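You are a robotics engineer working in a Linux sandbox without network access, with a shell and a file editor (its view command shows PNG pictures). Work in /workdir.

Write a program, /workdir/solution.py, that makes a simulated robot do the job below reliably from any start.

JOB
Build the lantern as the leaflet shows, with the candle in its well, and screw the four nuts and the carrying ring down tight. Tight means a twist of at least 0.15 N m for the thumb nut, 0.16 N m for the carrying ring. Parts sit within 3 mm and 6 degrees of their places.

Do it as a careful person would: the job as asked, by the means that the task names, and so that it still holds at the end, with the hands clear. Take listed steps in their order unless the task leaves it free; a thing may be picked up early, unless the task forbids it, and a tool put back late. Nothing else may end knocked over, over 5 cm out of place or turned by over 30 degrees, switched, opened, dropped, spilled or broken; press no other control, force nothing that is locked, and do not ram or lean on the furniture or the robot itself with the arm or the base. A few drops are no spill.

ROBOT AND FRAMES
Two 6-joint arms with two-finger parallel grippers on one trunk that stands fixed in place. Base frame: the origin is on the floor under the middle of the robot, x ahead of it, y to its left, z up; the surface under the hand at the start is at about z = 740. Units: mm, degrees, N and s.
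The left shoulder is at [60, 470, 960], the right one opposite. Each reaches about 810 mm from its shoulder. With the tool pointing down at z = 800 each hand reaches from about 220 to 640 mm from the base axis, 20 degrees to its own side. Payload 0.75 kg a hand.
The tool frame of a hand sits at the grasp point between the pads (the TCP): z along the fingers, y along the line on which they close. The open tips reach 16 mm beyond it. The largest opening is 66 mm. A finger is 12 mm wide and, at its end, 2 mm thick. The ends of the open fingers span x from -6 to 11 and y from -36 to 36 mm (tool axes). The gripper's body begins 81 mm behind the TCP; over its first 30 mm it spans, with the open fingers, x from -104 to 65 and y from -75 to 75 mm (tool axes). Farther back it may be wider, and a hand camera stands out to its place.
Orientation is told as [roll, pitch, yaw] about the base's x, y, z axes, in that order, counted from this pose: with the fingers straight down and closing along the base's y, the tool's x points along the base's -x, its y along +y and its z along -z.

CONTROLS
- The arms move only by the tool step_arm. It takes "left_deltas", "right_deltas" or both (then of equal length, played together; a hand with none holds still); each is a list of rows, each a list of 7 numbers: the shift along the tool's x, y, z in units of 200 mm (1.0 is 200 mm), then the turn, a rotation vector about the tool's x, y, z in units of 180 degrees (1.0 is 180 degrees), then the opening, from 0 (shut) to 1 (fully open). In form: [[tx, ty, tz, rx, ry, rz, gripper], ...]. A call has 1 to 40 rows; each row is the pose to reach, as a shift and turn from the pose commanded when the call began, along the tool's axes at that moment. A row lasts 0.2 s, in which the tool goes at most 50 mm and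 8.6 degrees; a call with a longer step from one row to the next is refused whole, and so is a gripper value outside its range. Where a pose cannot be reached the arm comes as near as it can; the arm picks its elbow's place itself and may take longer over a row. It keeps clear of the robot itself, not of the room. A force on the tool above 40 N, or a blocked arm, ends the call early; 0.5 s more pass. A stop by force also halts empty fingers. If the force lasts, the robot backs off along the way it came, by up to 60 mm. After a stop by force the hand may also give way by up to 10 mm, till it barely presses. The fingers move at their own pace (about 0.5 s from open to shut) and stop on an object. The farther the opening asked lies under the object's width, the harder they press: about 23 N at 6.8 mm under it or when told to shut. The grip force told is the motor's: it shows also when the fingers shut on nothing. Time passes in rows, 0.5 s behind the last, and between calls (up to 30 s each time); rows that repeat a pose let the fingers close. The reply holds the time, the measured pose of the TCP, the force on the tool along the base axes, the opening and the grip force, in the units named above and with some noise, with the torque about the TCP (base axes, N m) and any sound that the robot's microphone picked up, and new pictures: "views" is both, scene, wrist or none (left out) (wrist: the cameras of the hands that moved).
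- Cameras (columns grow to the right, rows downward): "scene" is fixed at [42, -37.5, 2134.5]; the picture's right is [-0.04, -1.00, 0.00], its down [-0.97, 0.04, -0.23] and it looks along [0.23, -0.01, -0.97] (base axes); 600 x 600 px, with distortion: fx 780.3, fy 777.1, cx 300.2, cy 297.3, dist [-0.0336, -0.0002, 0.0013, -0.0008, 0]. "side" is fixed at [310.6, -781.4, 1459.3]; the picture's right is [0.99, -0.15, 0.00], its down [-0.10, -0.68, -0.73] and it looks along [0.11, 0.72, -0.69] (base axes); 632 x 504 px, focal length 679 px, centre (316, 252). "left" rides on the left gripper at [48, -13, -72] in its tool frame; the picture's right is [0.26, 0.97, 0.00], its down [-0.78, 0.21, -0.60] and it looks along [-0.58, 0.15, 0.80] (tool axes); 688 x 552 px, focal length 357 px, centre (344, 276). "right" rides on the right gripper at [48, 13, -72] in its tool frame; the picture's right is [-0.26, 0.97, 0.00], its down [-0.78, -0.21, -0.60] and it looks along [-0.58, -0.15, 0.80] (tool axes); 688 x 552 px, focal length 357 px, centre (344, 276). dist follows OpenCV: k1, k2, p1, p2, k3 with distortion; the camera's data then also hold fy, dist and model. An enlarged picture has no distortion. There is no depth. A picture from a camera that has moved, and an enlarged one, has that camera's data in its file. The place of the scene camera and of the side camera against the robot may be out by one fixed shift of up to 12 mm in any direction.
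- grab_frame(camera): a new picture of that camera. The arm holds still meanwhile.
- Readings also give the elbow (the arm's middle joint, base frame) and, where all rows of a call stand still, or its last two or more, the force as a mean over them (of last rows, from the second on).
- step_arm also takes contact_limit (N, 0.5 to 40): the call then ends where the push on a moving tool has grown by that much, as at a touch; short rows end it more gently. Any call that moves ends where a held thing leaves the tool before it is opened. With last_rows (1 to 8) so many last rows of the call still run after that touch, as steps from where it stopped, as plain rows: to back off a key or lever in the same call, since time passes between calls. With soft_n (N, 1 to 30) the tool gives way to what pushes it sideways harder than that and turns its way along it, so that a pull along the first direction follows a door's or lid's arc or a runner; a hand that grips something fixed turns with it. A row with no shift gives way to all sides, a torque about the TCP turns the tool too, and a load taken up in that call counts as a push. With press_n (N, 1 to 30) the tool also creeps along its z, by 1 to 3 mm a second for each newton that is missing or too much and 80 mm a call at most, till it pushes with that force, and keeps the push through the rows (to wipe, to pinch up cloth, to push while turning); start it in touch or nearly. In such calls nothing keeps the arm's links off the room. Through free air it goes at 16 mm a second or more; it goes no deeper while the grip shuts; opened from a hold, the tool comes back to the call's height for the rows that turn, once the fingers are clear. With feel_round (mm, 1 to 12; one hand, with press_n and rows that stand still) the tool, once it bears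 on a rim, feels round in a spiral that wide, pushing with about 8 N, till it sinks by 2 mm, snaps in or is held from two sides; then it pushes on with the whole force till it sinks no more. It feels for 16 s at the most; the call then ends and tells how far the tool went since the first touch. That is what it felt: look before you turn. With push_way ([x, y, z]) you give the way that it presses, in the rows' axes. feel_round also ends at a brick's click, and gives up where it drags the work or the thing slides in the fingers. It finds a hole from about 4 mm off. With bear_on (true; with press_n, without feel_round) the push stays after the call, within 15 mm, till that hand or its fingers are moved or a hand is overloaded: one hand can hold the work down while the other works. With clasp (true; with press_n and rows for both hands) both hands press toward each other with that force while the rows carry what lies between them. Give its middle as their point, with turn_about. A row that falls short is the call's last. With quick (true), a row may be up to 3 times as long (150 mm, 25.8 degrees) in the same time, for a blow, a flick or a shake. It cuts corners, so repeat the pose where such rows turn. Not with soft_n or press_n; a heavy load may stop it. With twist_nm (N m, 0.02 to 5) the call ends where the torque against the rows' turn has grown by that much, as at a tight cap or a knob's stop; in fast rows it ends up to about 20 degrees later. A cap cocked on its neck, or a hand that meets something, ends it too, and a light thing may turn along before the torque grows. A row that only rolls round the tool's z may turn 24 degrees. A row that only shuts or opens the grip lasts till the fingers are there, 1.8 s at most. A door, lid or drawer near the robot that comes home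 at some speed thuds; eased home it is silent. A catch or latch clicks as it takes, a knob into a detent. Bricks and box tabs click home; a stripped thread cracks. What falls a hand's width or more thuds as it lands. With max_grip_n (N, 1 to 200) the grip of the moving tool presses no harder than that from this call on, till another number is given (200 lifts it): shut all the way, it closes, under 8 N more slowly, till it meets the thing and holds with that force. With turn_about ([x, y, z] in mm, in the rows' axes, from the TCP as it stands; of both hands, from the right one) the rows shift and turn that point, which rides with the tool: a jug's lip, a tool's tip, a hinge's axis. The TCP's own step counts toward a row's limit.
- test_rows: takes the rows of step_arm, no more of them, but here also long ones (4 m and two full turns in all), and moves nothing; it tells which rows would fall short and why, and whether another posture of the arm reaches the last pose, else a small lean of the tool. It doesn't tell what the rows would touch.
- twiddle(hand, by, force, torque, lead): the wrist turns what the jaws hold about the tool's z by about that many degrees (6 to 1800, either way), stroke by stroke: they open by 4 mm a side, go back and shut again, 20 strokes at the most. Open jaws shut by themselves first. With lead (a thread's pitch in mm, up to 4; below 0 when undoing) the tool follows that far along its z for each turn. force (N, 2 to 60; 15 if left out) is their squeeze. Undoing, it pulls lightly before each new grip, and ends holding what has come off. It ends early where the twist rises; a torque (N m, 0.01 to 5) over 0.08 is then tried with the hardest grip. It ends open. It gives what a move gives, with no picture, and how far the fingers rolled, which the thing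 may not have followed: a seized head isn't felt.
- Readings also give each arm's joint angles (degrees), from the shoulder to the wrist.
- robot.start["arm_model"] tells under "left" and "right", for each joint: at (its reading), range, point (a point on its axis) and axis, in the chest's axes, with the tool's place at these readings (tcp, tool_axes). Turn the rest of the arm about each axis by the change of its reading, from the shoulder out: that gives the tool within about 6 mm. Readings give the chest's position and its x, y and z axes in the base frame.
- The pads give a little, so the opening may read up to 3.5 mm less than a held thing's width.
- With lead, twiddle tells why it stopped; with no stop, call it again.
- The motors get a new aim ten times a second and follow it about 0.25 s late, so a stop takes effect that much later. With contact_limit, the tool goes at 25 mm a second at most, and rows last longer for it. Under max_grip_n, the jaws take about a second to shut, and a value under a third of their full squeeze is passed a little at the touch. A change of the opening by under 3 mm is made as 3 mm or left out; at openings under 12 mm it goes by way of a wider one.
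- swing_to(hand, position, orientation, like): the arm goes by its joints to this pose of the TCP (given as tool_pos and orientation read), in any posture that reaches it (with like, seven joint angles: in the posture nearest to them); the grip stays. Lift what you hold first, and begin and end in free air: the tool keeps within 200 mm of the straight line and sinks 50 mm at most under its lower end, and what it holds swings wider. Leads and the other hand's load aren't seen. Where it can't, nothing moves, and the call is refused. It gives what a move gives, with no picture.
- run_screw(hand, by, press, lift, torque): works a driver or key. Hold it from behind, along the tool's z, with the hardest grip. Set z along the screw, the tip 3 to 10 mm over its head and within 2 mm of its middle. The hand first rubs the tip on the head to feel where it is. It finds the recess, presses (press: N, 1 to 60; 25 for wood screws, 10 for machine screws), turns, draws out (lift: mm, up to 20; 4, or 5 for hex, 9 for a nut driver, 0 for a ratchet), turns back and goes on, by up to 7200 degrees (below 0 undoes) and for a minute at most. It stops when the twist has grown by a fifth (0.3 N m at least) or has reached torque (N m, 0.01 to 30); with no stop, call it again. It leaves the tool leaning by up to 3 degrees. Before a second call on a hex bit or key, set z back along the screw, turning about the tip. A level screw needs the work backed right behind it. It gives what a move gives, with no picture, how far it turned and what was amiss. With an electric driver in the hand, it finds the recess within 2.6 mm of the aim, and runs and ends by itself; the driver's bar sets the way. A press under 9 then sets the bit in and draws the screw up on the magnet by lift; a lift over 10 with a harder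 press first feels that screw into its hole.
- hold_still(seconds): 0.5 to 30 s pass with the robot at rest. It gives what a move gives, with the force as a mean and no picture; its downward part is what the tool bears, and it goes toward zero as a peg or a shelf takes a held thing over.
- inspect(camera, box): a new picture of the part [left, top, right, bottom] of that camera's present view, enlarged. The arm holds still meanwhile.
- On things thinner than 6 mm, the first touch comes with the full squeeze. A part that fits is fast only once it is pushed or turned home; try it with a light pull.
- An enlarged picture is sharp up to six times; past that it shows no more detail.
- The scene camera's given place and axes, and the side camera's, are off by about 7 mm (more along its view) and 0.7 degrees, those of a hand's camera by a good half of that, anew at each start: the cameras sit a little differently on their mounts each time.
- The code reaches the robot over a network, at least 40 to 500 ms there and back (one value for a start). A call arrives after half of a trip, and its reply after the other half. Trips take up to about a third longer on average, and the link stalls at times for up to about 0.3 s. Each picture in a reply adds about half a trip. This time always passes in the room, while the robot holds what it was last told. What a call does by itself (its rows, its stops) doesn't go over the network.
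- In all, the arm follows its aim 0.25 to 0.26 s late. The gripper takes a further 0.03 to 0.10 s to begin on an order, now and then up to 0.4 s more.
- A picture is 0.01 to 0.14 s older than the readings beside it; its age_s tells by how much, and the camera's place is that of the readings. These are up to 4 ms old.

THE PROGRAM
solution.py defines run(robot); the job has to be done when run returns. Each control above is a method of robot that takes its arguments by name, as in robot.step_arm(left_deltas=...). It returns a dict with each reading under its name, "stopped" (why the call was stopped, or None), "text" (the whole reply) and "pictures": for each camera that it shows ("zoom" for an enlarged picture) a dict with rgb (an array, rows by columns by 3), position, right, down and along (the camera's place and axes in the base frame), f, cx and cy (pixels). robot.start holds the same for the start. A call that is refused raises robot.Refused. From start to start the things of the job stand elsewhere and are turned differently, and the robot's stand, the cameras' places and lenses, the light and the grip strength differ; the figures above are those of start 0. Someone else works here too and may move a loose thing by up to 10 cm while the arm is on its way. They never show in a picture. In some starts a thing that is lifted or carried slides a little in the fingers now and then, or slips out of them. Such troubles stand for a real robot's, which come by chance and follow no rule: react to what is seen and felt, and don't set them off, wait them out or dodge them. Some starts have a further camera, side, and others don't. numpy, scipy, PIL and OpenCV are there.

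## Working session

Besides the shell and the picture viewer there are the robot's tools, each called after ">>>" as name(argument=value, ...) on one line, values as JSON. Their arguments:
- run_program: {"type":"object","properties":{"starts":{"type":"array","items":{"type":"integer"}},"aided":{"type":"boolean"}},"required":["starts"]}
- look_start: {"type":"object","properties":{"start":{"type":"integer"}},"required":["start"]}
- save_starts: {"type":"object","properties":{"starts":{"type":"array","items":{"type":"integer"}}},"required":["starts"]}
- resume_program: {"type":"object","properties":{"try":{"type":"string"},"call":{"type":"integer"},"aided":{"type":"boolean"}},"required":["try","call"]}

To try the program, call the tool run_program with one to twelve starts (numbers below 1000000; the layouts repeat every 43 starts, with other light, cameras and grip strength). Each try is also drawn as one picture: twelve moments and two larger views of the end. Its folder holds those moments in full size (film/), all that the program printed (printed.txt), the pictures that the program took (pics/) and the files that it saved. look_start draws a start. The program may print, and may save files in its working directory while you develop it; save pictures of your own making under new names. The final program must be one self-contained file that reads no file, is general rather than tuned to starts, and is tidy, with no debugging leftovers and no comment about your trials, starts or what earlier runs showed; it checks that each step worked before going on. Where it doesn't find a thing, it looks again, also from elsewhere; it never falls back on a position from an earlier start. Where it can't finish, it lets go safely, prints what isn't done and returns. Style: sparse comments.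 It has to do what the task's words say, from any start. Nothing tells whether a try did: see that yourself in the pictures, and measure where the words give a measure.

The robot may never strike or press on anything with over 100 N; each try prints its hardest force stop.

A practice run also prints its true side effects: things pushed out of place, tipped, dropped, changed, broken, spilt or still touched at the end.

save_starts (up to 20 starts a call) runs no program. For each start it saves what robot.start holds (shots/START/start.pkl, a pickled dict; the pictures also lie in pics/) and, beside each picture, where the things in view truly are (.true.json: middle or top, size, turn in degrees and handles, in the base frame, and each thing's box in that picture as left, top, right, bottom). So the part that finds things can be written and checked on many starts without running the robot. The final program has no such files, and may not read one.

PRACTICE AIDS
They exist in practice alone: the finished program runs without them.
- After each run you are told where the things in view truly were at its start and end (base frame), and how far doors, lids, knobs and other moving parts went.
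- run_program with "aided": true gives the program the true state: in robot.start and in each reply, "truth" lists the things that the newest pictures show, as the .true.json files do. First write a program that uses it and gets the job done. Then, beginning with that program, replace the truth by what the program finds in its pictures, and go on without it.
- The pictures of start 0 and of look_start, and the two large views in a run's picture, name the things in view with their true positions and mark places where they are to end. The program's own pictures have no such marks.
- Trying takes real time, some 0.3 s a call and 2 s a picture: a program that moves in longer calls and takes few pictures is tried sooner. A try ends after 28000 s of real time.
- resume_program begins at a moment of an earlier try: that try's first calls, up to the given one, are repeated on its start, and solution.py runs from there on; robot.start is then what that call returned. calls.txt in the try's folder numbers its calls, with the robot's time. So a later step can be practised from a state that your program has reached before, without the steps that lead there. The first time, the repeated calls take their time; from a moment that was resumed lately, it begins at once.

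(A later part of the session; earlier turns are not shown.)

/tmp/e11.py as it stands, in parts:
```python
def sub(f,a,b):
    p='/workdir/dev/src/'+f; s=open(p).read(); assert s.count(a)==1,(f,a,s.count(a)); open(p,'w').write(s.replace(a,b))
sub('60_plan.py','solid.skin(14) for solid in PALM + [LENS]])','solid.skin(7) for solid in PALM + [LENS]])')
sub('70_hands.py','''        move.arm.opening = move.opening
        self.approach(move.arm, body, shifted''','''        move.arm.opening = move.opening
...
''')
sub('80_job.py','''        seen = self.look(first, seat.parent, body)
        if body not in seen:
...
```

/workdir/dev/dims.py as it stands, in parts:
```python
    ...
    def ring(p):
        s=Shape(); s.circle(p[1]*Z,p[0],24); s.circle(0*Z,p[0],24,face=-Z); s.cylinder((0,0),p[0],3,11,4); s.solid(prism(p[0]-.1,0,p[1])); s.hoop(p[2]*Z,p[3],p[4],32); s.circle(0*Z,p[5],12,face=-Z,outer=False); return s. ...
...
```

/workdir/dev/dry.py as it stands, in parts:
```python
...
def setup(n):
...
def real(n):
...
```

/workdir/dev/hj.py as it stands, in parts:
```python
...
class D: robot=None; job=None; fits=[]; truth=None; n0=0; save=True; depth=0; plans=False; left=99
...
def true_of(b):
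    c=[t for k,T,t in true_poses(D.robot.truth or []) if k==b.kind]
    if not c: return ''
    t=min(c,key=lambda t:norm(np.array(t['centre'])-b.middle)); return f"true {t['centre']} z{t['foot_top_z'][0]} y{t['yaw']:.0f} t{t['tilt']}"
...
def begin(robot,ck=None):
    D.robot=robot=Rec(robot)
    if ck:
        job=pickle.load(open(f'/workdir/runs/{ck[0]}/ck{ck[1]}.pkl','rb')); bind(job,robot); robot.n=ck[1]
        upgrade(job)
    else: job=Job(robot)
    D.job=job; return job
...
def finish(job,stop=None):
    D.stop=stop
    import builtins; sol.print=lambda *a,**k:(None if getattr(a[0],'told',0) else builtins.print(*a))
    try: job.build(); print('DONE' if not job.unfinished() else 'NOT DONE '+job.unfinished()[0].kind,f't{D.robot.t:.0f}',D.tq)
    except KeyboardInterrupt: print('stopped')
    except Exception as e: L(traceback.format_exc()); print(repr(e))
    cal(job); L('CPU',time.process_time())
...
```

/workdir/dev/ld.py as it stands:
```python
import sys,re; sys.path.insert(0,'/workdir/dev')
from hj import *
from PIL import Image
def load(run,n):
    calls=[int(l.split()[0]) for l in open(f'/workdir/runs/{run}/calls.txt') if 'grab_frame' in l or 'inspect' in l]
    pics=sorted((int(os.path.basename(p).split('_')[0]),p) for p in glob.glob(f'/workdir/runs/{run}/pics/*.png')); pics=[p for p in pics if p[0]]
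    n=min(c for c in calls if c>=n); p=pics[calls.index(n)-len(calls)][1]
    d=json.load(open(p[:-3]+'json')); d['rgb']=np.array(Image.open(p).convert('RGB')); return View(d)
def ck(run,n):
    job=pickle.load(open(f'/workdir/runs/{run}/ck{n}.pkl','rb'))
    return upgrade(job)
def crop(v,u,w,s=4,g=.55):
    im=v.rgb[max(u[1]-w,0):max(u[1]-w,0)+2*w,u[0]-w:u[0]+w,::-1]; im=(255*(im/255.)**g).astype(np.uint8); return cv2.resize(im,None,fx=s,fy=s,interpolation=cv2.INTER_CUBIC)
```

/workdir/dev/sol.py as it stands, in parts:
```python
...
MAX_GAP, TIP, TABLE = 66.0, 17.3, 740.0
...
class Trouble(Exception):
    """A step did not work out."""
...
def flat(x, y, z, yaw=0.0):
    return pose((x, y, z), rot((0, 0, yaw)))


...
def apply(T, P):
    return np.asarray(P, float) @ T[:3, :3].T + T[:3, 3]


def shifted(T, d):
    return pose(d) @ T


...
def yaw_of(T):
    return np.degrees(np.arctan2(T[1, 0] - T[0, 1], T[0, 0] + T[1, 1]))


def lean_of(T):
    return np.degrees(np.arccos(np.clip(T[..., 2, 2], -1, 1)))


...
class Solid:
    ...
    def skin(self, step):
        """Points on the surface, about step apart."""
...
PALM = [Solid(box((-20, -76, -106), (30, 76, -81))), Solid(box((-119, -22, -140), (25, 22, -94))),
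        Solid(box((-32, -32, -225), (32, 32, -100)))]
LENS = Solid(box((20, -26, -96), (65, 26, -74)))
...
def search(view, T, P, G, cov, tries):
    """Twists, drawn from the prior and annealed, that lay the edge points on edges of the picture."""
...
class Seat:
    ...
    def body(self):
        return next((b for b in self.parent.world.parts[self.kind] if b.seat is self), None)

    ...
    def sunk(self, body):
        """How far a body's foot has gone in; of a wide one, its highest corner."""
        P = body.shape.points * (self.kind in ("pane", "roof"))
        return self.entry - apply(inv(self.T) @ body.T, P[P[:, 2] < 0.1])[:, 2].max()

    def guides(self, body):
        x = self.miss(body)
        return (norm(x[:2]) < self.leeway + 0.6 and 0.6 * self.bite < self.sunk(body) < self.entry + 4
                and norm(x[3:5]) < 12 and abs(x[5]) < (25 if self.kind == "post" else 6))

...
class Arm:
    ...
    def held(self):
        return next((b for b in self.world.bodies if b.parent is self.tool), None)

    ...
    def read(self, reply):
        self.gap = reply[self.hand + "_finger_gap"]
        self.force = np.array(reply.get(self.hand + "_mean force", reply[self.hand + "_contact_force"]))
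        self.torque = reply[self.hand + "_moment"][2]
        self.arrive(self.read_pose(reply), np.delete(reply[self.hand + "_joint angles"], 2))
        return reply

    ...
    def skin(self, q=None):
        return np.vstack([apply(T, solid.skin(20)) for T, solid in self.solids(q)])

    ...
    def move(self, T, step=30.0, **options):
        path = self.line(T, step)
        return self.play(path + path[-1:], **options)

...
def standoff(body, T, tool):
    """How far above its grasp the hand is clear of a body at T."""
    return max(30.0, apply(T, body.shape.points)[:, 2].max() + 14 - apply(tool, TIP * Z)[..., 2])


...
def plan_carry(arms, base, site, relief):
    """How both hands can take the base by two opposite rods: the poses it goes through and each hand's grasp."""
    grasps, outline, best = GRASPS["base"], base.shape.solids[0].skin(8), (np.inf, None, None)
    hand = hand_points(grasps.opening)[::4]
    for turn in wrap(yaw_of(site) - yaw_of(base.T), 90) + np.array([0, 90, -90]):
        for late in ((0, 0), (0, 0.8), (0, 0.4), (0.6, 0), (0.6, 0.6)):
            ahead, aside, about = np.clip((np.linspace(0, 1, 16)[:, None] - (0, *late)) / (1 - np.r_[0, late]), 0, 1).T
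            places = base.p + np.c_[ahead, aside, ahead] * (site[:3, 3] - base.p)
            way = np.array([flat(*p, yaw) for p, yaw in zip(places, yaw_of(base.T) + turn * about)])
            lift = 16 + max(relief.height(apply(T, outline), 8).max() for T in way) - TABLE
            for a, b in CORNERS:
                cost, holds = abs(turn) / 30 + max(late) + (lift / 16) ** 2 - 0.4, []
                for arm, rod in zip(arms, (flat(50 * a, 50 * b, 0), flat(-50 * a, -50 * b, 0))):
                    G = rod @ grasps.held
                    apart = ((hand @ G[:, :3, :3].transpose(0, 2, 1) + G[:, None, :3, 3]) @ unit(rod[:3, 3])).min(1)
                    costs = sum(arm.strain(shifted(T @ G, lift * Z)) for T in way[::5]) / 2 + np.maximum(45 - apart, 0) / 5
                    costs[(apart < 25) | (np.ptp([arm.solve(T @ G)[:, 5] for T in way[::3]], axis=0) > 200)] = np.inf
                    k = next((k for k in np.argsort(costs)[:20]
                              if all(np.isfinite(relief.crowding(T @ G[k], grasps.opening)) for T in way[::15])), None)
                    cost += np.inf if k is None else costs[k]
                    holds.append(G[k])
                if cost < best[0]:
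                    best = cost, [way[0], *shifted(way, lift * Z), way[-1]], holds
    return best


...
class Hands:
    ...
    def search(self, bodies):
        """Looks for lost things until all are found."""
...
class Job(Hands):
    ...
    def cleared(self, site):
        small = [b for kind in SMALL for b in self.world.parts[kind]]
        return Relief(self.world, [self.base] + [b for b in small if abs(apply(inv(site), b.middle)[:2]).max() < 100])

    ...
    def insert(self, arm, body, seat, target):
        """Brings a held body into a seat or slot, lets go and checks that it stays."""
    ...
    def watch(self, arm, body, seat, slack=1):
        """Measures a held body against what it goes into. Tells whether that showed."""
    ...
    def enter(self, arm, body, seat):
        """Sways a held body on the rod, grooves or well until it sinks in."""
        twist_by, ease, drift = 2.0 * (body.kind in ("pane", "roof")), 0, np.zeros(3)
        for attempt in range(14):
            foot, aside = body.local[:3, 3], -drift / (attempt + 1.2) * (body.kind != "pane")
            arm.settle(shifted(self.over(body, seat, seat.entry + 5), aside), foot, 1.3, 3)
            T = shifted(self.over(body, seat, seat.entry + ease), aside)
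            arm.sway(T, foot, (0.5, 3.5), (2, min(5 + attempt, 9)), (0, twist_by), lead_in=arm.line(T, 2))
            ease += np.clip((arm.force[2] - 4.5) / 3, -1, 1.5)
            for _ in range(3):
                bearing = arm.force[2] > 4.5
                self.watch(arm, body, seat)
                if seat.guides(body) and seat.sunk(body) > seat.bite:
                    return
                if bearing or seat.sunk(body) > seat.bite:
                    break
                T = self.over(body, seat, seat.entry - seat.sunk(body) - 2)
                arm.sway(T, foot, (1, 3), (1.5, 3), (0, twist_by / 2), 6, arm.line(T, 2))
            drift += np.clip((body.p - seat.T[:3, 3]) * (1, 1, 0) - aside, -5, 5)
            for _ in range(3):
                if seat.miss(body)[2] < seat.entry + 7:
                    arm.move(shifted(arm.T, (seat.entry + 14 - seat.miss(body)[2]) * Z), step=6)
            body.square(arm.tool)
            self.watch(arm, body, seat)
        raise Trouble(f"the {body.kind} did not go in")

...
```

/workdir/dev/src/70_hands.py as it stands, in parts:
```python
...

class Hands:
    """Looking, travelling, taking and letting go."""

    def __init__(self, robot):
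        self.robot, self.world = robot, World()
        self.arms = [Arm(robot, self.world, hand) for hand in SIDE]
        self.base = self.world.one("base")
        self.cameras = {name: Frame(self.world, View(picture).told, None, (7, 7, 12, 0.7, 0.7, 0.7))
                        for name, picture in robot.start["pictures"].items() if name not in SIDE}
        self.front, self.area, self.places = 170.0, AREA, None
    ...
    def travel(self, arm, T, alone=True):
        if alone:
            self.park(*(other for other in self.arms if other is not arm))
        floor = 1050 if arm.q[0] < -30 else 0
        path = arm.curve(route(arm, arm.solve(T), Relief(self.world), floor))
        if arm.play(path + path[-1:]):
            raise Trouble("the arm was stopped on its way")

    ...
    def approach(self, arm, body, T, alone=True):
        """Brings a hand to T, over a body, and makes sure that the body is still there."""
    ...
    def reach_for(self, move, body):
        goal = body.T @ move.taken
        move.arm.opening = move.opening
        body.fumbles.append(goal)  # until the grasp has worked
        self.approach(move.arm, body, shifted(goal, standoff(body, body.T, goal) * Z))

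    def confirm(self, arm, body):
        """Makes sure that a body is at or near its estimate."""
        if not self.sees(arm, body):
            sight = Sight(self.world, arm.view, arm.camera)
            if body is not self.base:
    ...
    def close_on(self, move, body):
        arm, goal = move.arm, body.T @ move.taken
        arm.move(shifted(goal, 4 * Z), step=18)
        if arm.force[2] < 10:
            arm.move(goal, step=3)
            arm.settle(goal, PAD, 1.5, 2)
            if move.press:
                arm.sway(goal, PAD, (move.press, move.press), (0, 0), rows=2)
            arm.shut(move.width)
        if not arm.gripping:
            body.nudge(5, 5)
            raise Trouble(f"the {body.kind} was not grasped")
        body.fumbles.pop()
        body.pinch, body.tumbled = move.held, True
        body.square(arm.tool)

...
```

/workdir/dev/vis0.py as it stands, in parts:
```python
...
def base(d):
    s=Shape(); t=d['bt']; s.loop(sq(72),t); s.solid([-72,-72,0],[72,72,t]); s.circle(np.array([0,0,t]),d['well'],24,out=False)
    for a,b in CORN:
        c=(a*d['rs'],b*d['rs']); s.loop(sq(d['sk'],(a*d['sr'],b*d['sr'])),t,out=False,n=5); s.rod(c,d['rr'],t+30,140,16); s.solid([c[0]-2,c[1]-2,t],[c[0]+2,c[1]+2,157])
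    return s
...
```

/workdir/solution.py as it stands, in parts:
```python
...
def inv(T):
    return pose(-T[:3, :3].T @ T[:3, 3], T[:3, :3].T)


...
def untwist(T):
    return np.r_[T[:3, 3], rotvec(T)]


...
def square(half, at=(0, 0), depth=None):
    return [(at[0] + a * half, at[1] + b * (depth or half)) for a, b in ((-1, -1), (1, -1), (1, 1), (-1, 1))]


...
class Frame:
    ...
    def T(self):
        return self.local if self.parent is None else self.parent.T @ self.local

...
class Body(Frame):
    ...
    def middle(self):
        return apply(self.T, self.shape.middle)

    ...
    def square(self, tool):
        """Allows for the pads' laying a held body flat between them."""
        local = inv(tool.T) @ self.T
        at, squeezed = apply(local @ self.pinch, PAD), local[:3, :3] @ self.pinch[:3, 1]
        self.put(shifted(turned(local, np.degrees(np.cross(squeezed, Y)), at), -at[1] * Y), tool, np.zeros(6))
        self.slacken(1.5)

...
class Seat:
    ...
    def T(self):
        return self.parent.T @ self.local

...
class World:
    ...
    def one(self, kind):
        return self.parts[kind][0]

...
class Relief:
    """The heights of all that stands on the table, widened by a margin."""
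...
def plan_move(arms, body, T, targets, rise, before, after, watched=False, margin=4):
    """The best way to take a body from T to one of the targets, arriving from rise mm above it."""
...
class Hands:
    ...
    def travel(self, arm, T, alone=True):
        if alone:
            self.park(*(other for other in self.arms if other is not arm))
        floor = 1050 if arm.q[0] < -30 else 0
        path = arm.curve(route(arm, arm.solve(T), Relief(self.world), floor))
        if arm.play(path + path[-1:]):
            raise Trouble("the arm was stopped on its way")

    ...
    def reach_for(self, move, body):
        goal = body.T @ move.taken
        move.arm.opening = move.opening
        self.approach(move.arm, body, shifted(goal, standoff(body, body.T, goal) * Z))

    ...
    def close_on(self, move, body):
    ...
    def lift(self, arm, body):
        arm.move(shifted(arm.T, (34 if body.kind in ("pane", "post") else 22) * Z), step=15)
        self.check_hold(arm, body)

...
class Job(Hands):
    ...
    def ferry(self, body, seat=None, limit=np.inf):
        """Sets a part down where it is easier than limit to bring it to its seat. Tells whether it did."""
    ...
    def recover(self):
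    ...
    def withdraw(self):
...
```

View /workdir/view/a.png

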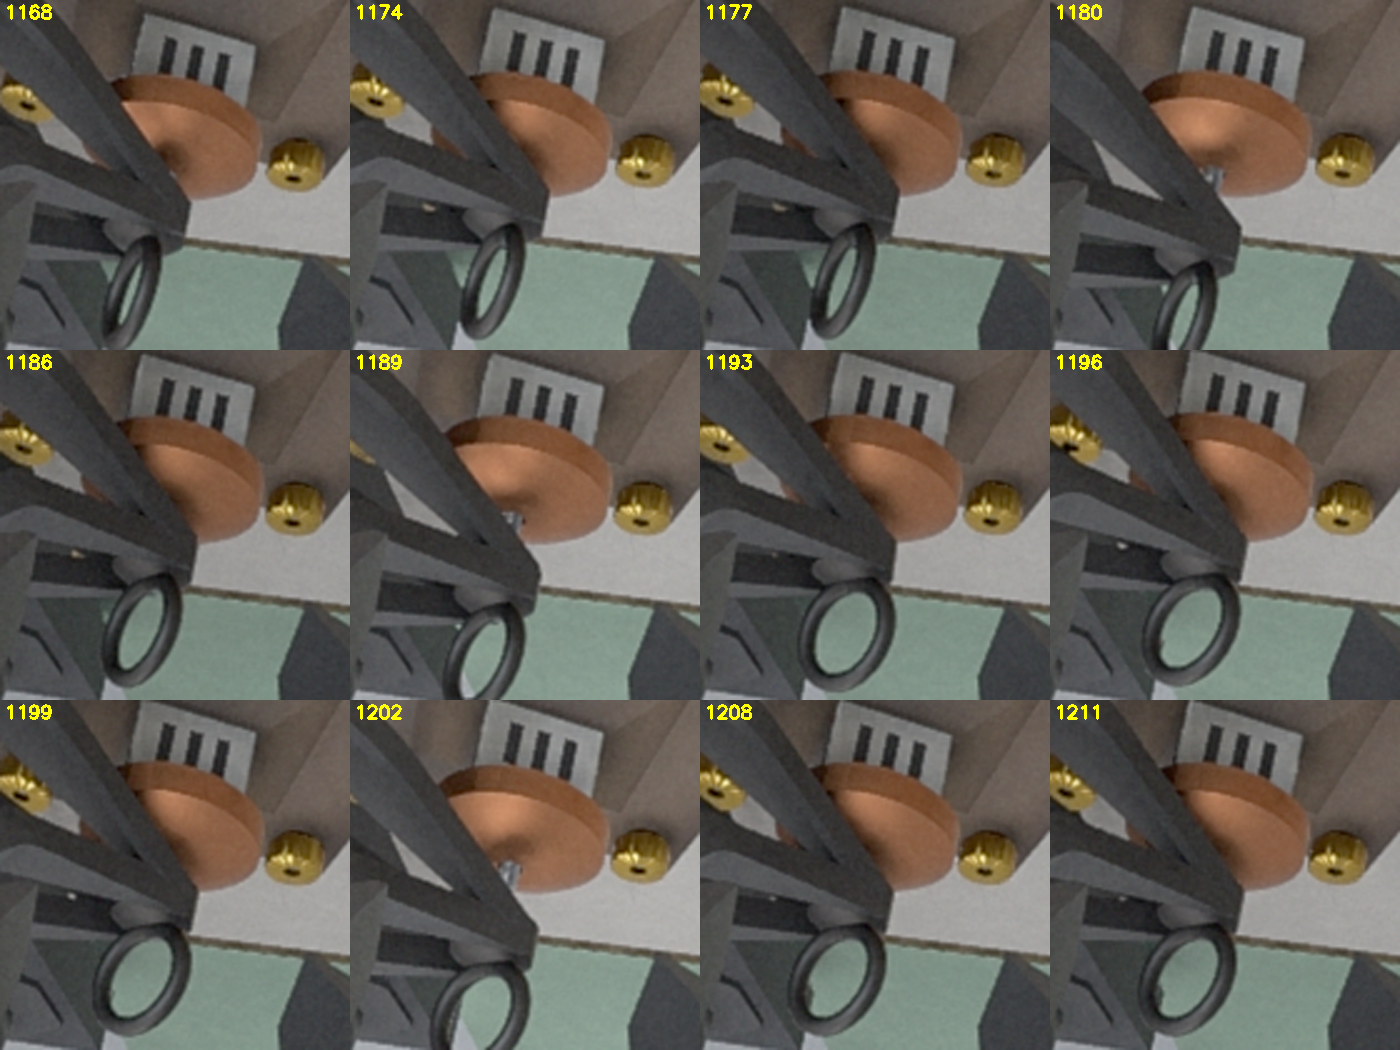

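```bash
cd /workdir; for f in runs/038_start*/log.txt runs/042_start*/log.txt; do python3 - $f <<'EOF'
import sys,re
L=open(sys.argv[1]).read().split('\n'); on=False; out=[]; F=''
for l in L:
    if re.search(r'> enter \w+ ring',l): on=True; out.append('['); continue
    if on and re.search(r'> (let_go|recover|screw)|TROUBLE|CHECKPOINT',l): on=False; out.append(']')
    if on:
        m=re.search(r'F\[[^,]+, [^,]+, ([^\]]+)\]',l)
        if m: F=float(m[1])
        m=re.search(r'LOOK (\w).*miss \[([^\]]+)\]',l)
        if m:
            x=[float(v) for v in m[2].split(',')]; t=re.search(r' z([\d.]+) y',l)
            out.append(f"{m[1]}({x[0]:.1f},{x[1]:.1f},{x[2]:.1f} F{F:.0f}{' T%.0f'%(float(t[1])-939) if t else ''})")
print(sys.argv[1][5:-8],' '.join(o for i,o in enumerate(out) if i+1==len(out) or not(o[0] in 'lr' and out[i+1][0] in 'lr' and out[i+1][0]!=o[0] and o.split(' ')[1]==out[i+1].split(' ')[1])))
EOF
done | cut -c1-420
```

```text
038_start46 [ l(-0.3,0.8,6.2 F7) l(-0.2,0.3,6.4 F-2) ]
038_start47 [ l(-0.3,0.4,6.2 F7) l(-0.0,0.0,6.2 F-1) ]
038_start49 [ l(0.8,0.9,5.9 F8) l(0.7,0.9,6.0 F-2) ]
038_start52 [ l(-0.1,0.0,6.3 F6) l(-0.0,0.0,6.4 F-2) ]
038_start54 [ l(2.7,-2.4,8.5 F9) l(4.6,-2.6,18.7 F-2) l(0.7,-0.1,8.2 F0) l(0.3,-0.3,6.6 F4) l(0.1,-0.5,6.5 F-1) ]
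038_start58 [ l(0.3,-0.5,6.4 F7) l(0.0,-0.3,6.5 F-1) ]
038_start74 [ r(0.1,-0.5,7.1 F8) r(0.2,-1.1,16.3 F-2) r(-0.9,2.1,8.8 F4) r(-1.1,2.3,9.0 F6) r(-0.3,2.0,19.4 F-2) r(-0.1,-0.9,6.8 F4) r(-0.1,-0.9,6.9 F7) r(0.0,-1.7,19.2 F-2) r(-1.9,0.9,9.1 F7) r(-0.4,0.4,16.9 F-2) r(-0.3,-0.8,6.5 F6) r(-0.3,-1.0,6.0 F-2) ]
038_start76 [ l(1.1,-0.2,6.1 F6) l(1.0,0.0,6.4 F-2) ]
038_start78 [ l(0.7,-0.1,6.3 F6) l(0.2,0.0,6.4 F-1) ]
038_start80 [ l(1.1,-1.6,8.3 F5) l(2.1,-2.3,21.2 F-2) l(0.0,0.2,6.3 F4) l(0.2,0.2,6.5 F-0) ]
038_start81 [ l(0.1,0.2,6.3 F7) l(0.1,0.1,6.4 F-2) ]
038_start82 
042_start43 [ l(-0.3,0.0,6.4 F4) l(-0.2,-0.1,6.5 F-1) ]
042_start44 [ l(0.2,-0.0,6.2 F5) l(-0.0,-0.5,6.6 F-2) ]
042_start51 [ l(-0.0,-0.2,6.6 F6) l(0.1,-0.1,6.5 F-2) ]
042_start55 [ l(-0.4,-0.1,6.3 F6) l(-0.3,-0.1,6.3 F-2) ]
042_start57 [ l(0.6,0.2,5.9 F6) l(0.4,0.5,6.2 F-2) ]
042_start59 [ l(3.9,1.7,8.2 F7) l(4.8,3.1,17.2 F-2) l(-0.0,0.2,6.0 F4) l(-0.0,-0.4,6.2 F-2) ]
042_start61 [ l(0.3,0.3,6.1 F6) l(0.3,0.1,6.0 F-2) ]
042_start63 [ l(-1.3,0.3,6.3 F4) l(-1.4,-0.1,6.4 F-2) ]
042_start64 [ l(-0.1,-0.2,7.5 F7) l(-0.9,0.9,19.7 F-2) l(0.3,0.1,6.2 F7) l(0.4,0.2,6.4 F-2) ]
042_start65 [ l(-0.2,-1.0,6.8 F9) l(-0.2,-1.2,14.1 F-2) l(0.0,-0.9,6.5 F5) l(-0.1,-0.4,6.4 F-1) ]
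042_start67 [ l(0.8,1.0,8.3 F8) l(2.6,-0.1,15.0 F-3) l(-0.1,-0.4,6.2 F3) l(-0.2,-0.4,6.2 F-2) ]
042_start68 [ l(1.6,0.3,5.9 F6) l(1.4,0.0,6.2 F-2) ]
```

```bash
cd /workdir; python3 - <<'EOF'
exec(open('/tmp/e11.py').read().split("sub('60")[0])
sub('80_job.py','''            ease += np.clip((arm.force[2] - 4.5) / 3, -1, 1.5)
            for _ in range(3):
                bearing = arm.force[2] > 4.5
                self.watch(arm, body, seat)
                if seat.guides(body) and seat.sunk(body) > seat.bite:
                    return
                if bearing or seat.sunk(body) > seat.bite:
                    break
''','''            ease += np.clip((arm.force[2] - 4.5) / 3, -1, 1.5)
            for _ in range(3):
                bearing = arm.force[2] > 4.5
                self.watch(arm, body, seat)
                deep = seat.sunk(body) > seat.bite * (1 - attempt / 35)
                if deep and seat.guides(body):
                    return
                if deep or bearing:
                    break
''')
EOF
cp dev/final_v10.py dev/sol.py; bash dev/dryall.sh > /tmp/dry10.txt; bash dev/build.sh; diff <(sed 's/ [0-9]*s$//' /tmp/dry10.txt) <(sed 's/ [0-9]*s$//' /tmp/dry11.txt); awk '{s+=$NF} END{print s}' /tmp/dry10.txt /dev/null; awk '{s+=$NF} END{print s}' /tmp/dry11.txt
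```

```text
1c1
< 0: f-nut f-nut f-ring B300,-4,0 c4 l16
---
> 0: f-nut f-nut f-ring B300,-4,0 c5 l16
3,10c3,10
< 2*: f-nut B290,7,75 c5 l16 f-ring
< 3: f-nut B300,-36,0 c4 l16 pane:l12/31 cowl:r7/39
< 4: f-candle f-ring B330,33,0 c5 l16 post:r9/31 nut:r12/39
< 5: f-cowl B270,-18,0 c6 l16
< 6: f-candle f-nut B310,12,0 c7 l16 post:r10/31 nut:r10/39
< 7: f-ring B380,98,0 c9 l36 post:r9/39 post:r9/39 f-post f-post f-candle roof:r8/31 nut:r7/31 nut:l8/31
< 8: f-nut B320,-13,0 c4 l16
< 9: f-ring B290,-12,0 c4 l16
---
> 2*: f-nut B290,7,75 c6 l16 f-ring
> 3: f-nut B300,-36,0 c6 l16 pane:l12/31 cowl:r7/39
> 4: f-candle f-ring B330,33,0 c7 l16 post:r9/31 nut:r12/39
> 5: f-cowl B270,-18,0 c7 l16
> 6: f-candle f-nut B310,12,0 c7 l16 post:r10/31 nut:r12/31
> 7: f-ring B380,98,0 c10 l36 post:r9/39 post:r9/39 f-post post:l15/31 f-candle roof:r8/31 nut:r7/31 nut:l8/31
> 8: f-nut B320,-13,0 c6 l16
> 9: f-ring B290,-12,0 c5 l16
12,19c12,19
< 11: B320,-19,75 c10 l36 f-candle
< 12: B290,-29,0 c6 l16 pane:l10/31
< 13: f-cowl f-ring B320,-61,0 c9 l36 pane:r8/22
< 14: f-nut f-nut B330,-12,0 c7 l16 f-ring
< 15: B330,9,0 c6 l16 f-ring
< 16: f-nut B290,15,0 c6 l16
< 17: f-nut B320,-37,0 c10 l36 pane:l13/39 nut:r9/39
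< 18: f-candle f-nut B290,-94,0 c10 l36
---
> 11: B320,-19,75 c11 l36 f-candle
> 12: B290,-29,0 c7 l16 pane:l10/31
> 13: f-cowl f-ring B320,-61,0 c11 l36 pane:r9/22
> 14: f-nut f-nut B330,-12,0 c8 l16 f-ring
> 15: B330,9,0 c7 l16 f-ring
> 16: f-nut B290,15,0 c7 l16
> 17: f-nut B320,-17,75 c12 l36 nut:r9/39
> 18: f-candle f-nut B290,-94,0 c11 l36
21,23c21,23
< 20: f-cowl f-nut B300,-13,0 c6 l16 f-ring
< 21: f-nut B320,-17,0 c4 l16 f-ring
< 22: f-nut f-nut B300,-33,0 c7 l16 pane:l10/31
---
> 20: f-cowl f-nut B300,-13,0 c8 l16 f-ring
> 21: f-nut B320,-17,0 c5 l16 f-ring
> 22: f-nut f-nut B300,-33,0 c8 l16 pane:l10/31
25,32c25,32
< 24: f-cowl f-nut B290,-16,0 c6 l16 f-ring
< 25: f-nut f-ring B300,-4,75 c4 l16
< 26: B300,-30,0 c4 l16 pane:l10/31 f-ring
< 27*: B290,-3,0 c6 l16 f-ring
< 28: B400,-112,75 c8 l16 f-candle pane:r18/31 pane:l9/31 f-pane pane:r19/31 f-pane pane:l10/31 cowl:l7/39 nut:r8/39 nut:r8/39
< 29: f-nut f-nut B330,-57,75 c5 l16 pane:l8/31 pane:l14/39
< 30: B310,-22,75 c5 l16 f-candle
< 31: B330,-26,75 c6 l16 f-cowl
---
> 24: f-cowl f-nut B290,-16,0 c7 l16 f-ring
> 25: f-nut f-ring B300,-4,75 c6 l16
> 26: B300,-30,0 c5 l16 pane:l10/31 f-ring
> 27*: B290,-3,0 c7 l16 f-ring
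> 28: B400,-112,75 c9 l16 f-candle pane:r18/31 pane:l9/31 f-pane pane:r19/31 f-pane pane:l10/31 cowl:l7/39 nut:r8/39 nut:r8/39
> 29: f-nut f-nut B330,-57,75 c6 l16 pane:l8/31 pane:l14/39
> 30: B300,-32,0 c5 l16 f-candle pane:l10/31
> 31: B330,-26,75 c7 l16 f-cowl
34,36c34,36
< 33: f-cowl f-nut B320,-25,0 c6 l16 pane:l12/31
< 34: f-cowl B300,1,75 c5 l16
< 35: f-candle f-nut B320,21,0 c6 l16 post:r8/22
---
> 33: f-cowl f-nut B320,-25,0 c7 l16 pane:l12/31
> 34: f-cowl B300,1,75 c6 l16
> 35: f-candle f-nut B320,21,0 c8 l16 post:r8/22
38,40c38,40
< 37: f-candle f-nut f-nut B300,-32,0 c6 l16 pane:l10/31 f-ring
< 38: f-nut f-nut B300,-10,75 c11 l36
< 39: f-nut f-nut f-ring B280,-15,0 c5 l16 f-ring
---
> 37: f-candle f-nut f-nut B300,-32,0 c8 l16 pane:l10/31 f-ring
> 38: f-nut f-nut B300,-10,75 c12 l36
> 39: f-nut f-nut f-ring B280,-15,0 c6 l16 f-ring
42,43c42,43
< 41: f-cowl f-ring B370,-18,0 c9 l16 post:r8/22 pane:l15/39
< 42*: f-nut B290,2,0 c4 l16 f-ring
---
> 41: f-cowl f-ring B370,-18,0 c10 l16 post:r8/22 pane:l15/39
> 42*: f-nut B290,2,0 c5 l16 f-ring
409
472
```

```bash
cd /workdir; cat > /tmp/t3.py <<'EOF'
import sys; sys.path.insert(0,'/workdir/dev')
from dry import *
import sol
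new=sol.PALM_SKIN; old=np.vstack([s.skin(14) for s in PALM+[LENS]])
for n,site in ((0,(300,-4,0)),(3,(300,-36,0)),(4,(330,33,0)),(8,(320,-13,0)),(13,(320,-61,0)),(20,(300,-13,0)),(25,(300,-4,75)),(35,(320,21,0)),(37,(300,-32,0)),(42,(290,2,0))):
    job=real(n) or setup(n); S=flat(site[0],site[1],TABLE,site[2]); o=[]
    for P in (old,new):
        sol.PALM_SKIN=P
        c,way,holds=plan_carry(job.arms,job.base,S,job.cleared(S))
        H=[apply(G,np.vstack([s.skin(4) for s in PALM+[LENS]])) for G in holds]
        from scipy.spatial import cKDTree
        o.append(f"c{c:.1f} gap{cKDTree(H[0]).query(H[1])[0].min():.0f} "+' '.join(f"t{180-lean_of(G):.0f}y{yaw_of(G):.0f}" for G in holds))
    print(n,' | '.join(o))
EOF
OMP_NUM_THREADS=1 python3 /tmp/t3.py
```

```text
0 c4.4 gap76 t22y165 t22y-60 | c5.1 gap82 t22y165 t22y-45
3 c4.3 gap72 t22y165 t22y-75 | c5.8 gap76 t22y150 t22y-75
4 c5.4 gap66 t22y90 t22y-165 | c7.4 gap87 t22y165 t31y-75
8 c4.2 gap76 t22y60 t22y-165 | c5.6 gap76 t22y60 t22y-165
13 c9.1 gap72 t22y165 t22y-75 | c10.8 gap72 t22y165 t22y-75
20 c6.4 gap77 t22y60 t22y-90 | c7.6 gap81 t22y60 t22y-105
25 c4.4 gap81 t22y105 t22y-60 | c5.6 gap97 t31y105 t22y-45
35 c6.1 gap75 t22y105 t22y-75 | c7.8 gap108 t31y105 t31y-75
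37 c6.2 gap66 t22y180 t22y-75 | c7.9 gap102 t31y90 t31y-75
42 c3.9 gap76 t22y150 t22y-75 | c4.8 gap82 t22y-105 t22y45
```

```bash
cd /workdir; python3 - <<'EOF'
exec(open('/tmp/e11.py').read().split("sub('60")[0])
sub('60_plan.py','np.maximum(45 - apart, 0) / 5','np.maximum(41 - apart, 0) / 5')
EOF
bash dev/build.sh; OMP_NUM_THREADS=1 python3 /tmp/t3.py; diff dev/final_v10.py dev/sol.py
```

```text
0 c3.8 gap66 t22y180 t22y-75 | c4.2 gap76 t22y165 t22y-60
3 c3.9 gap72 t22y165 t22y-75 | c4.4 gap72 t22y165 t22y-75
4 c4.5 gap66 t22y90 t22y-165 | c6.1 gap77 t31y90 t22y-165
8 c4.0 gap72 t22y75 t22y-165 | c4.4 gap76 t22y60 t22y-165
13 c8.3 gap66 t22y180 t22y-75 | c9.2 gap72 t22y165 t22y-75
20 c5.3 gap72 t22y75 t22y-90 | c6.4 gap81 t22y60 t22y-105
25 c4.0 gap77 t22y180 t22y-60 | c4.8 gap81 t22y105 t22y-60
35 c5.3 gap66 t22y180 t22y-75 | c6.5 gap86 t31y90 t22y-75
37 c5.3 gap66 t22y180 t22y-75 | c6.7 gap86 t31y90 t22y-75
42 c3.6 gap72 t22y165 t22y-75 | c3.9 gap76 t22y-105 t22y30
714c714
<         """Allows for the pads' laying a held body flat between them."""
---
>         """Allows for the pads' laying a held body flat between them. The ring stays as it has rolled there."""
715a716,718
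>         if self.kind == "ring" and self.parent is tool:
>             roll = np.arctan2(*local[1, 1::-1]) - np.arctan2(*self.pinch[1::-1, 1])
>             self.pinch = flat(0, 0, 0, np.degrees(roll)) @ self.pinch
1424c1427
< PALM_SKIN = np.vstack([solid.skin(14) for solid in PALM + [LENS]])
---
> PALM_SKIN = np.vstack([solid.skin(7) for solid in PALM + [LENS]])
1616c1619
<                     costs = sum(arm.strain(shifted(T @ G, lift * Z)) for T in way[::5]) / 2 + np.maximum(45 - apart, 0) / 5
---
>                     costs = sum(arm.strain(shifted(T @ G, lift * Z)) for T in way[::5]) / 2 + np.maximum(41 - apart, 0) / 5
1901a1905
>         body.fumbles.append(goal)  # until the grasp has worked
1924d1927
<             body.fumbles.append(goal)
1925a1929
>         body.fumbles.pop()
1961c1965
<         return [rests[:1], same or rests[1:]]
---
>         return [rests[:1], same or rests[-1:]]
2275a2280,2282
>         if body not in seen and body.kind == "ring":
>             self.world.rewind(first.view, first.camera, body)
>             seen = self.look(first, seat.parent, body)
2316c2323,2324
<                 if seat.guides(body) and seat.sunk(body) > seat.bite:
---
>                 deep = seat.sunk(body) > seat.bite * (1 - attempt / 35)
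>                 if deep and seat.guides(body):
2318c2326
<                 if bearing or seat.sunk(body) > seat.bite:
---
>                 if deep or bearing:
2427c2435
<         """Sets a held body down wherever that is easiest."""
---
>         """Sets a held body down wherever that is easiest; if it has slipped too far for that, just as it hangs."""
2429a2438,2442
>         proper = len(options)
>         hanging = pose(max(apply(body.local, body.shape.points)[:, 2].max(), TIP + 2) * Z, TOOL_DOWN) @ body.local
>         hanging = shifted(hanging, -apply(hanging, body.shape.middle) * (1, 1, 0))
>         options += [(None, flat(*place, yaw) @ hanging)
>                     for place in self.free_places(body, hanging, relief) for yaw in range(0, 360, 30)]
2431a2445
>         costs[proper:] += 100
```

```bash
cd /workdir; python3 - <<'EOF'
exec(open('/tmp/e11.py').read().split("sub('60")[0])
sub('70_hands.py','''        body.fumbles.append(goal)  # until the grasp has worked
        self.approach(move.arm, body, shifted(goal, standoff(body, body.T, goal) * Z))
''','''        try:
            self.approach(move.arm, body, shifted(goal, standoff(body, body.T, goal) * Z))
        except Stopped:
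            body.fumbles.append(goal)
            raise
''')
sub('70_hands.py','''            raise Trouble(f"the {body.kind} was not grasped")
        body.fumbles.pop()
''','''            body.fumbles.append(goal)
            raise Trouble(f"the {body.kind} was not grasped")
''')
sub('70_hands.py','''class Hands:
''','''class Stopped(Trouble):
    """An arm met something, or lost what it held."""


class Hands:
''')
sub('70_hands.py','raise Trouble("the arm was stopped on its way")','raise Stopped("the arm was stopped on its way")')
EOF
bash dev/build.sh; cat dev/drv_full.py; sed -n 20,140p dev/hj.py
```

```text
import sys; sys.path.insert(0,'/workdir/dev')
from hj import *
def run(robot):
    D.left=12
    finish(begin(robot))
    o=f"LOOK {arm.hand[0]} v{D.robot.n} {' '.join(fs(f) for f in D.fits if (f.count>12 and not(f.good and f.body.kind in('rack','board'))) or f.body in w)}"
    for b in w[-1:]:
        seats=[x for x in s.seats.get(b.kind,[]) if x.parent.found]
        x=min(seats,key=lambda x:norm(x.T[:2,3]-b.p[:2])) if seats else None
        o+=f" | miss {np.round(x.miss(b),1).tolist()}" if x and norm(x.T[:2,3]-b.p[:2])<25 else f" | at {np.round(b.middle,1).tolist()} y{yaw_of(b.T):.0f}"
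        o+=' '+true_of(b)
    if len(w)>1 and w[0].kind=='base': o+=' B'+true_of(w[0])[5:].replace('z740.0 ','')
    L(o); return r
Hands.look=look_
_disc=Sight.discover
def disc(s,body,*a,**k):
    D.fits=[]; r=_disc(s,body,*a,**k); L('DISCOVER',body.kind,r,np.round(body.middle).tolist(),*map(fs,D.fits)); return r
Sight.discover=disc
_id=Sight.identifies
def id_(s,body,*a,**k):
    D.fits=[]; r=_id(s,body,*a,**k); L('IDENTIFY',body.kind,r,np.round(body.middle).tolist(),f'lean {lean_of(body.T):.0f} v{D.robot.n if D.robot else 0}',*map(fs,D.fits),true_of(body) if D.robot else ''); return r
Sight.identifies=id_
def traced(cls,name):
    f=getattr(cls,name)
    @functools.wraps(f)
    def g(s,*a,**k):
        L('>',name,*[x if isinstance(x,str) else getattr(x,'kind',None) or getattr(x,'hand',None) or '' for x in a]); D.depth+=1
        try: return f(s,*a,**k)
        except Trouble as e:
            if not getattr(e,'told',0): e.told=1; L('TROUBLE',e); D.robot and print(f"#{D.robot.n} t{D.robot.t:.0f} trouble in {name}: {e}"); D.left-=5 if isinstance(e,Lost) else 1
            if D.left<=0: raise KeyboardInterrupt
            raise
        finally: D.depth-=1
    setattr(cls,name,g)
for n in 'survey calibrate install peek make_room make_way enter lower screw ferry stand_by move_base recover put_back set_down free_hands search examine'.split():
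    for c in(Hands,Job):
        if n in c.__dict__: traced(c,n)
_pm=sol.plan_move
def pm(arms,body,T,*a,**k):
    t=time.time(); m=_pm(arms,body,T,*a,**k)
    if D.robot and m and D.plans: L(f'PLAN {body.kind} {m.arm.hand} cost {m.cost:.1f} tilt {180-lean_of(T@m.taken):.0f}/{180-lean_of(m.target@m.held):.0f} spot {np.round(apply(m.held,PAD)).tolist()} to {np.round(m.target[:3,3]).tolist()} {time.time()-t:.1f}s')
    return m
sol.plan_move=pm
_fetch=Hands.reach_for
def fetch_(s,m,body):
    L(f'PLAN {body.kind} {m.arm.hand} cost {m.cost:.1f} tilt {180-lean_of(body.T@m.taken):.0f}/{180-lean_of(m.target@m.held):.0f} camz {(m.target@m.held)[2,0]:.2f} w{m.width} spot {np.round(apply(m.held,PAD)).tolist()} to {np.round(m.target[:3,3]).tolist()}'); return _fetch(s,m,body)
Hands.reach_for=fetch_
_tg=Job.tighten
def tg(arm):
    r=_tg(arm); L(f'TIGHTEN {r:.3f}'); D.tq.append(round(float(r),2)); return r
Job.tighten=staticmethod(tg); D.tq=[]
_rg=Hands.read_grooves
def rg(s,*a):
    l=a[0].local; _rg(s,*a)
    if a[0].local is not l and s.surveyed: L('GROOVES changed')
Hands.read_grooves=rg
_adv=Job.advance
def adv(s):
    tag=s.unfinished()[0].kind if s.home is not None else 'prep'; _adv(s); checkpoint(s,tag)
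    if D.stop and D.stop(s): raise KeyboardInterrupt
Job.advance=adv; D.stop=None
class Rec(Logged):
    truth=None; t=0
    def __getattr__(s,name):
        f=Logged.__getattr__(s,name)
        def call(**k):
            r=f(**k); s.truth=r.get('truth',s.truth); s.t=r.get('time_s',s.t); return r
        return call
def bind(job,robot):
    job.robot=robot
    for a in job.arms: a.robot=robot
def checkpoint(job,tag):
    r=job.robot; bind(job,None); v=[a.view for a in job.arms]
    for a in job.arms: a.view=None
    pickle.dump(job,open(f'ck{r.n}.pkl','wb')); bind(job,r)
    for a,x in zip(job.arms,v): a.view=x
    L(f'CHECKPOINT {r.n} t{r.t} {tag}')
def upgrade(job):
    for k,g in job.world.parts.items():
        for b in g:
            b.shape=SHAPES[k]
            if not hasattr(b,'pinch'): b.pinch=None
            if not hasattr(b,'ferried'): b.ferried=0
            if not hasattr(b,'fumbles'): b.fumbles=[]
    for d in(job.world.seats,job.world.slots):
        for g in d.values():
            for s in g: s.leeway=6.0 if s.kind=='pane' else 2.9
    if not hasattr(job,'home'): job.home=job.base.T if job.sited else None
    if not hasattr(job,'area'): job.area=AREA
    return job
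def begin(robot,ck=None):
    D.robot=robot=Rec(robot)
    if ck:
        job=pickle.load(open(f'/workdir/runs/{ck[0]}/ck{ck[1]}.pkl','rb')); bind(job,robot); robot.n=ck[1]
        upgrade(job)
    else: job=Job(robot)
    D.job=job; return job
def cal(job):
    for a in job.arms: L('CAL',a.hand,a.joints.offsets,'wrist',untwist(a.wrist.local),'cam',untwist(inv(a.mount)@a.camera.local))
def scene_overlay(job,name='scene.jpg',cam='scene'):
    s=job.sight(cam); im=s.view.rgb[...,::-1].copy()
    for b in job.world.bodies: draw(im,s.view,s.camera,b)
    cv2.imwrite(name,im)

def finish(job,stop=None):
    D.stop=stop
    import builtins; sol.print=lambda *a,**k:(None if getattr(a[0],'told',0) else builtins.print(*a))
    try: job.build(); print('DONE' if not job.unfinished() else 'NOT DONE '+job.unfinished()[0].kind,f't{D.robot.t:.0f}',D.tq)
    except KeyboardInterrupt: print('stopped')
    except Exception as e: L(traceback.format_exc()); print(repr(e))
    cal(job); L('CPU',time.process_time())
def resync(job,robot,n):
    job.robot.n=n
    for a in job.arms: a.read(robot.start); a.aim=a.q.copy(); a.opening=min(a.gap,66)
```

```bash
cd /workdir; cat > dev/drv_t11.py <<'EOF'
import sys; sys.path.insert(0,'/workdir/dev')
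from hj import *
def run(robot):
    D.left=8
    job=begin(robot)
    finish(job,stop=lambda j:j.home is not None)
    w=job.world; ring=w.one('ring'); seat=job.seats['ring'][0]
    for rep in range(3):
        try:
            job.search([ring])
            T0=job.base.T@flat(0,0,215)
            targets=[T0@flat(0,0,0,y) for y in range(0,360,15)]
            rel=Relief(w,[ring]); m=plan_move(job.arms,ring,ring.T,targets,20,rel,rel,True)
            if not m:
                print('ferry'); job.ferry(ring); continue
            job.reach_for(m,ring); job.close_on(m,ring); job.lift(m.arm,ring)
            job.travel(m.arm,m.target@inv(ring.local)); job.watch(m.arm,ring,seat,2)
            good=ring.local
            for roll in (40,-55):
                ring.local=ring.local@flat(0,0,0,roll)
                job.watch(m.arm,ring,seat); print('refit',roll,untwist(inv(good)@ring.local).round(1))
                ring.square(m.arm.tool); job.watch(m.arm,ring,seat); print(' squared',untwist(inv(good)@ring.local).round(1))
            job.recover(); print('put back at',ring.middle.round(),ring.found,round(lean_of(ring.T)),true_of(ring))
        except Trouble as e:
            print('T',e); job.recover()
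    job.withdraw()
EOF
cp dev/drv_t11.py solution.py
```

```text
(no output)
```

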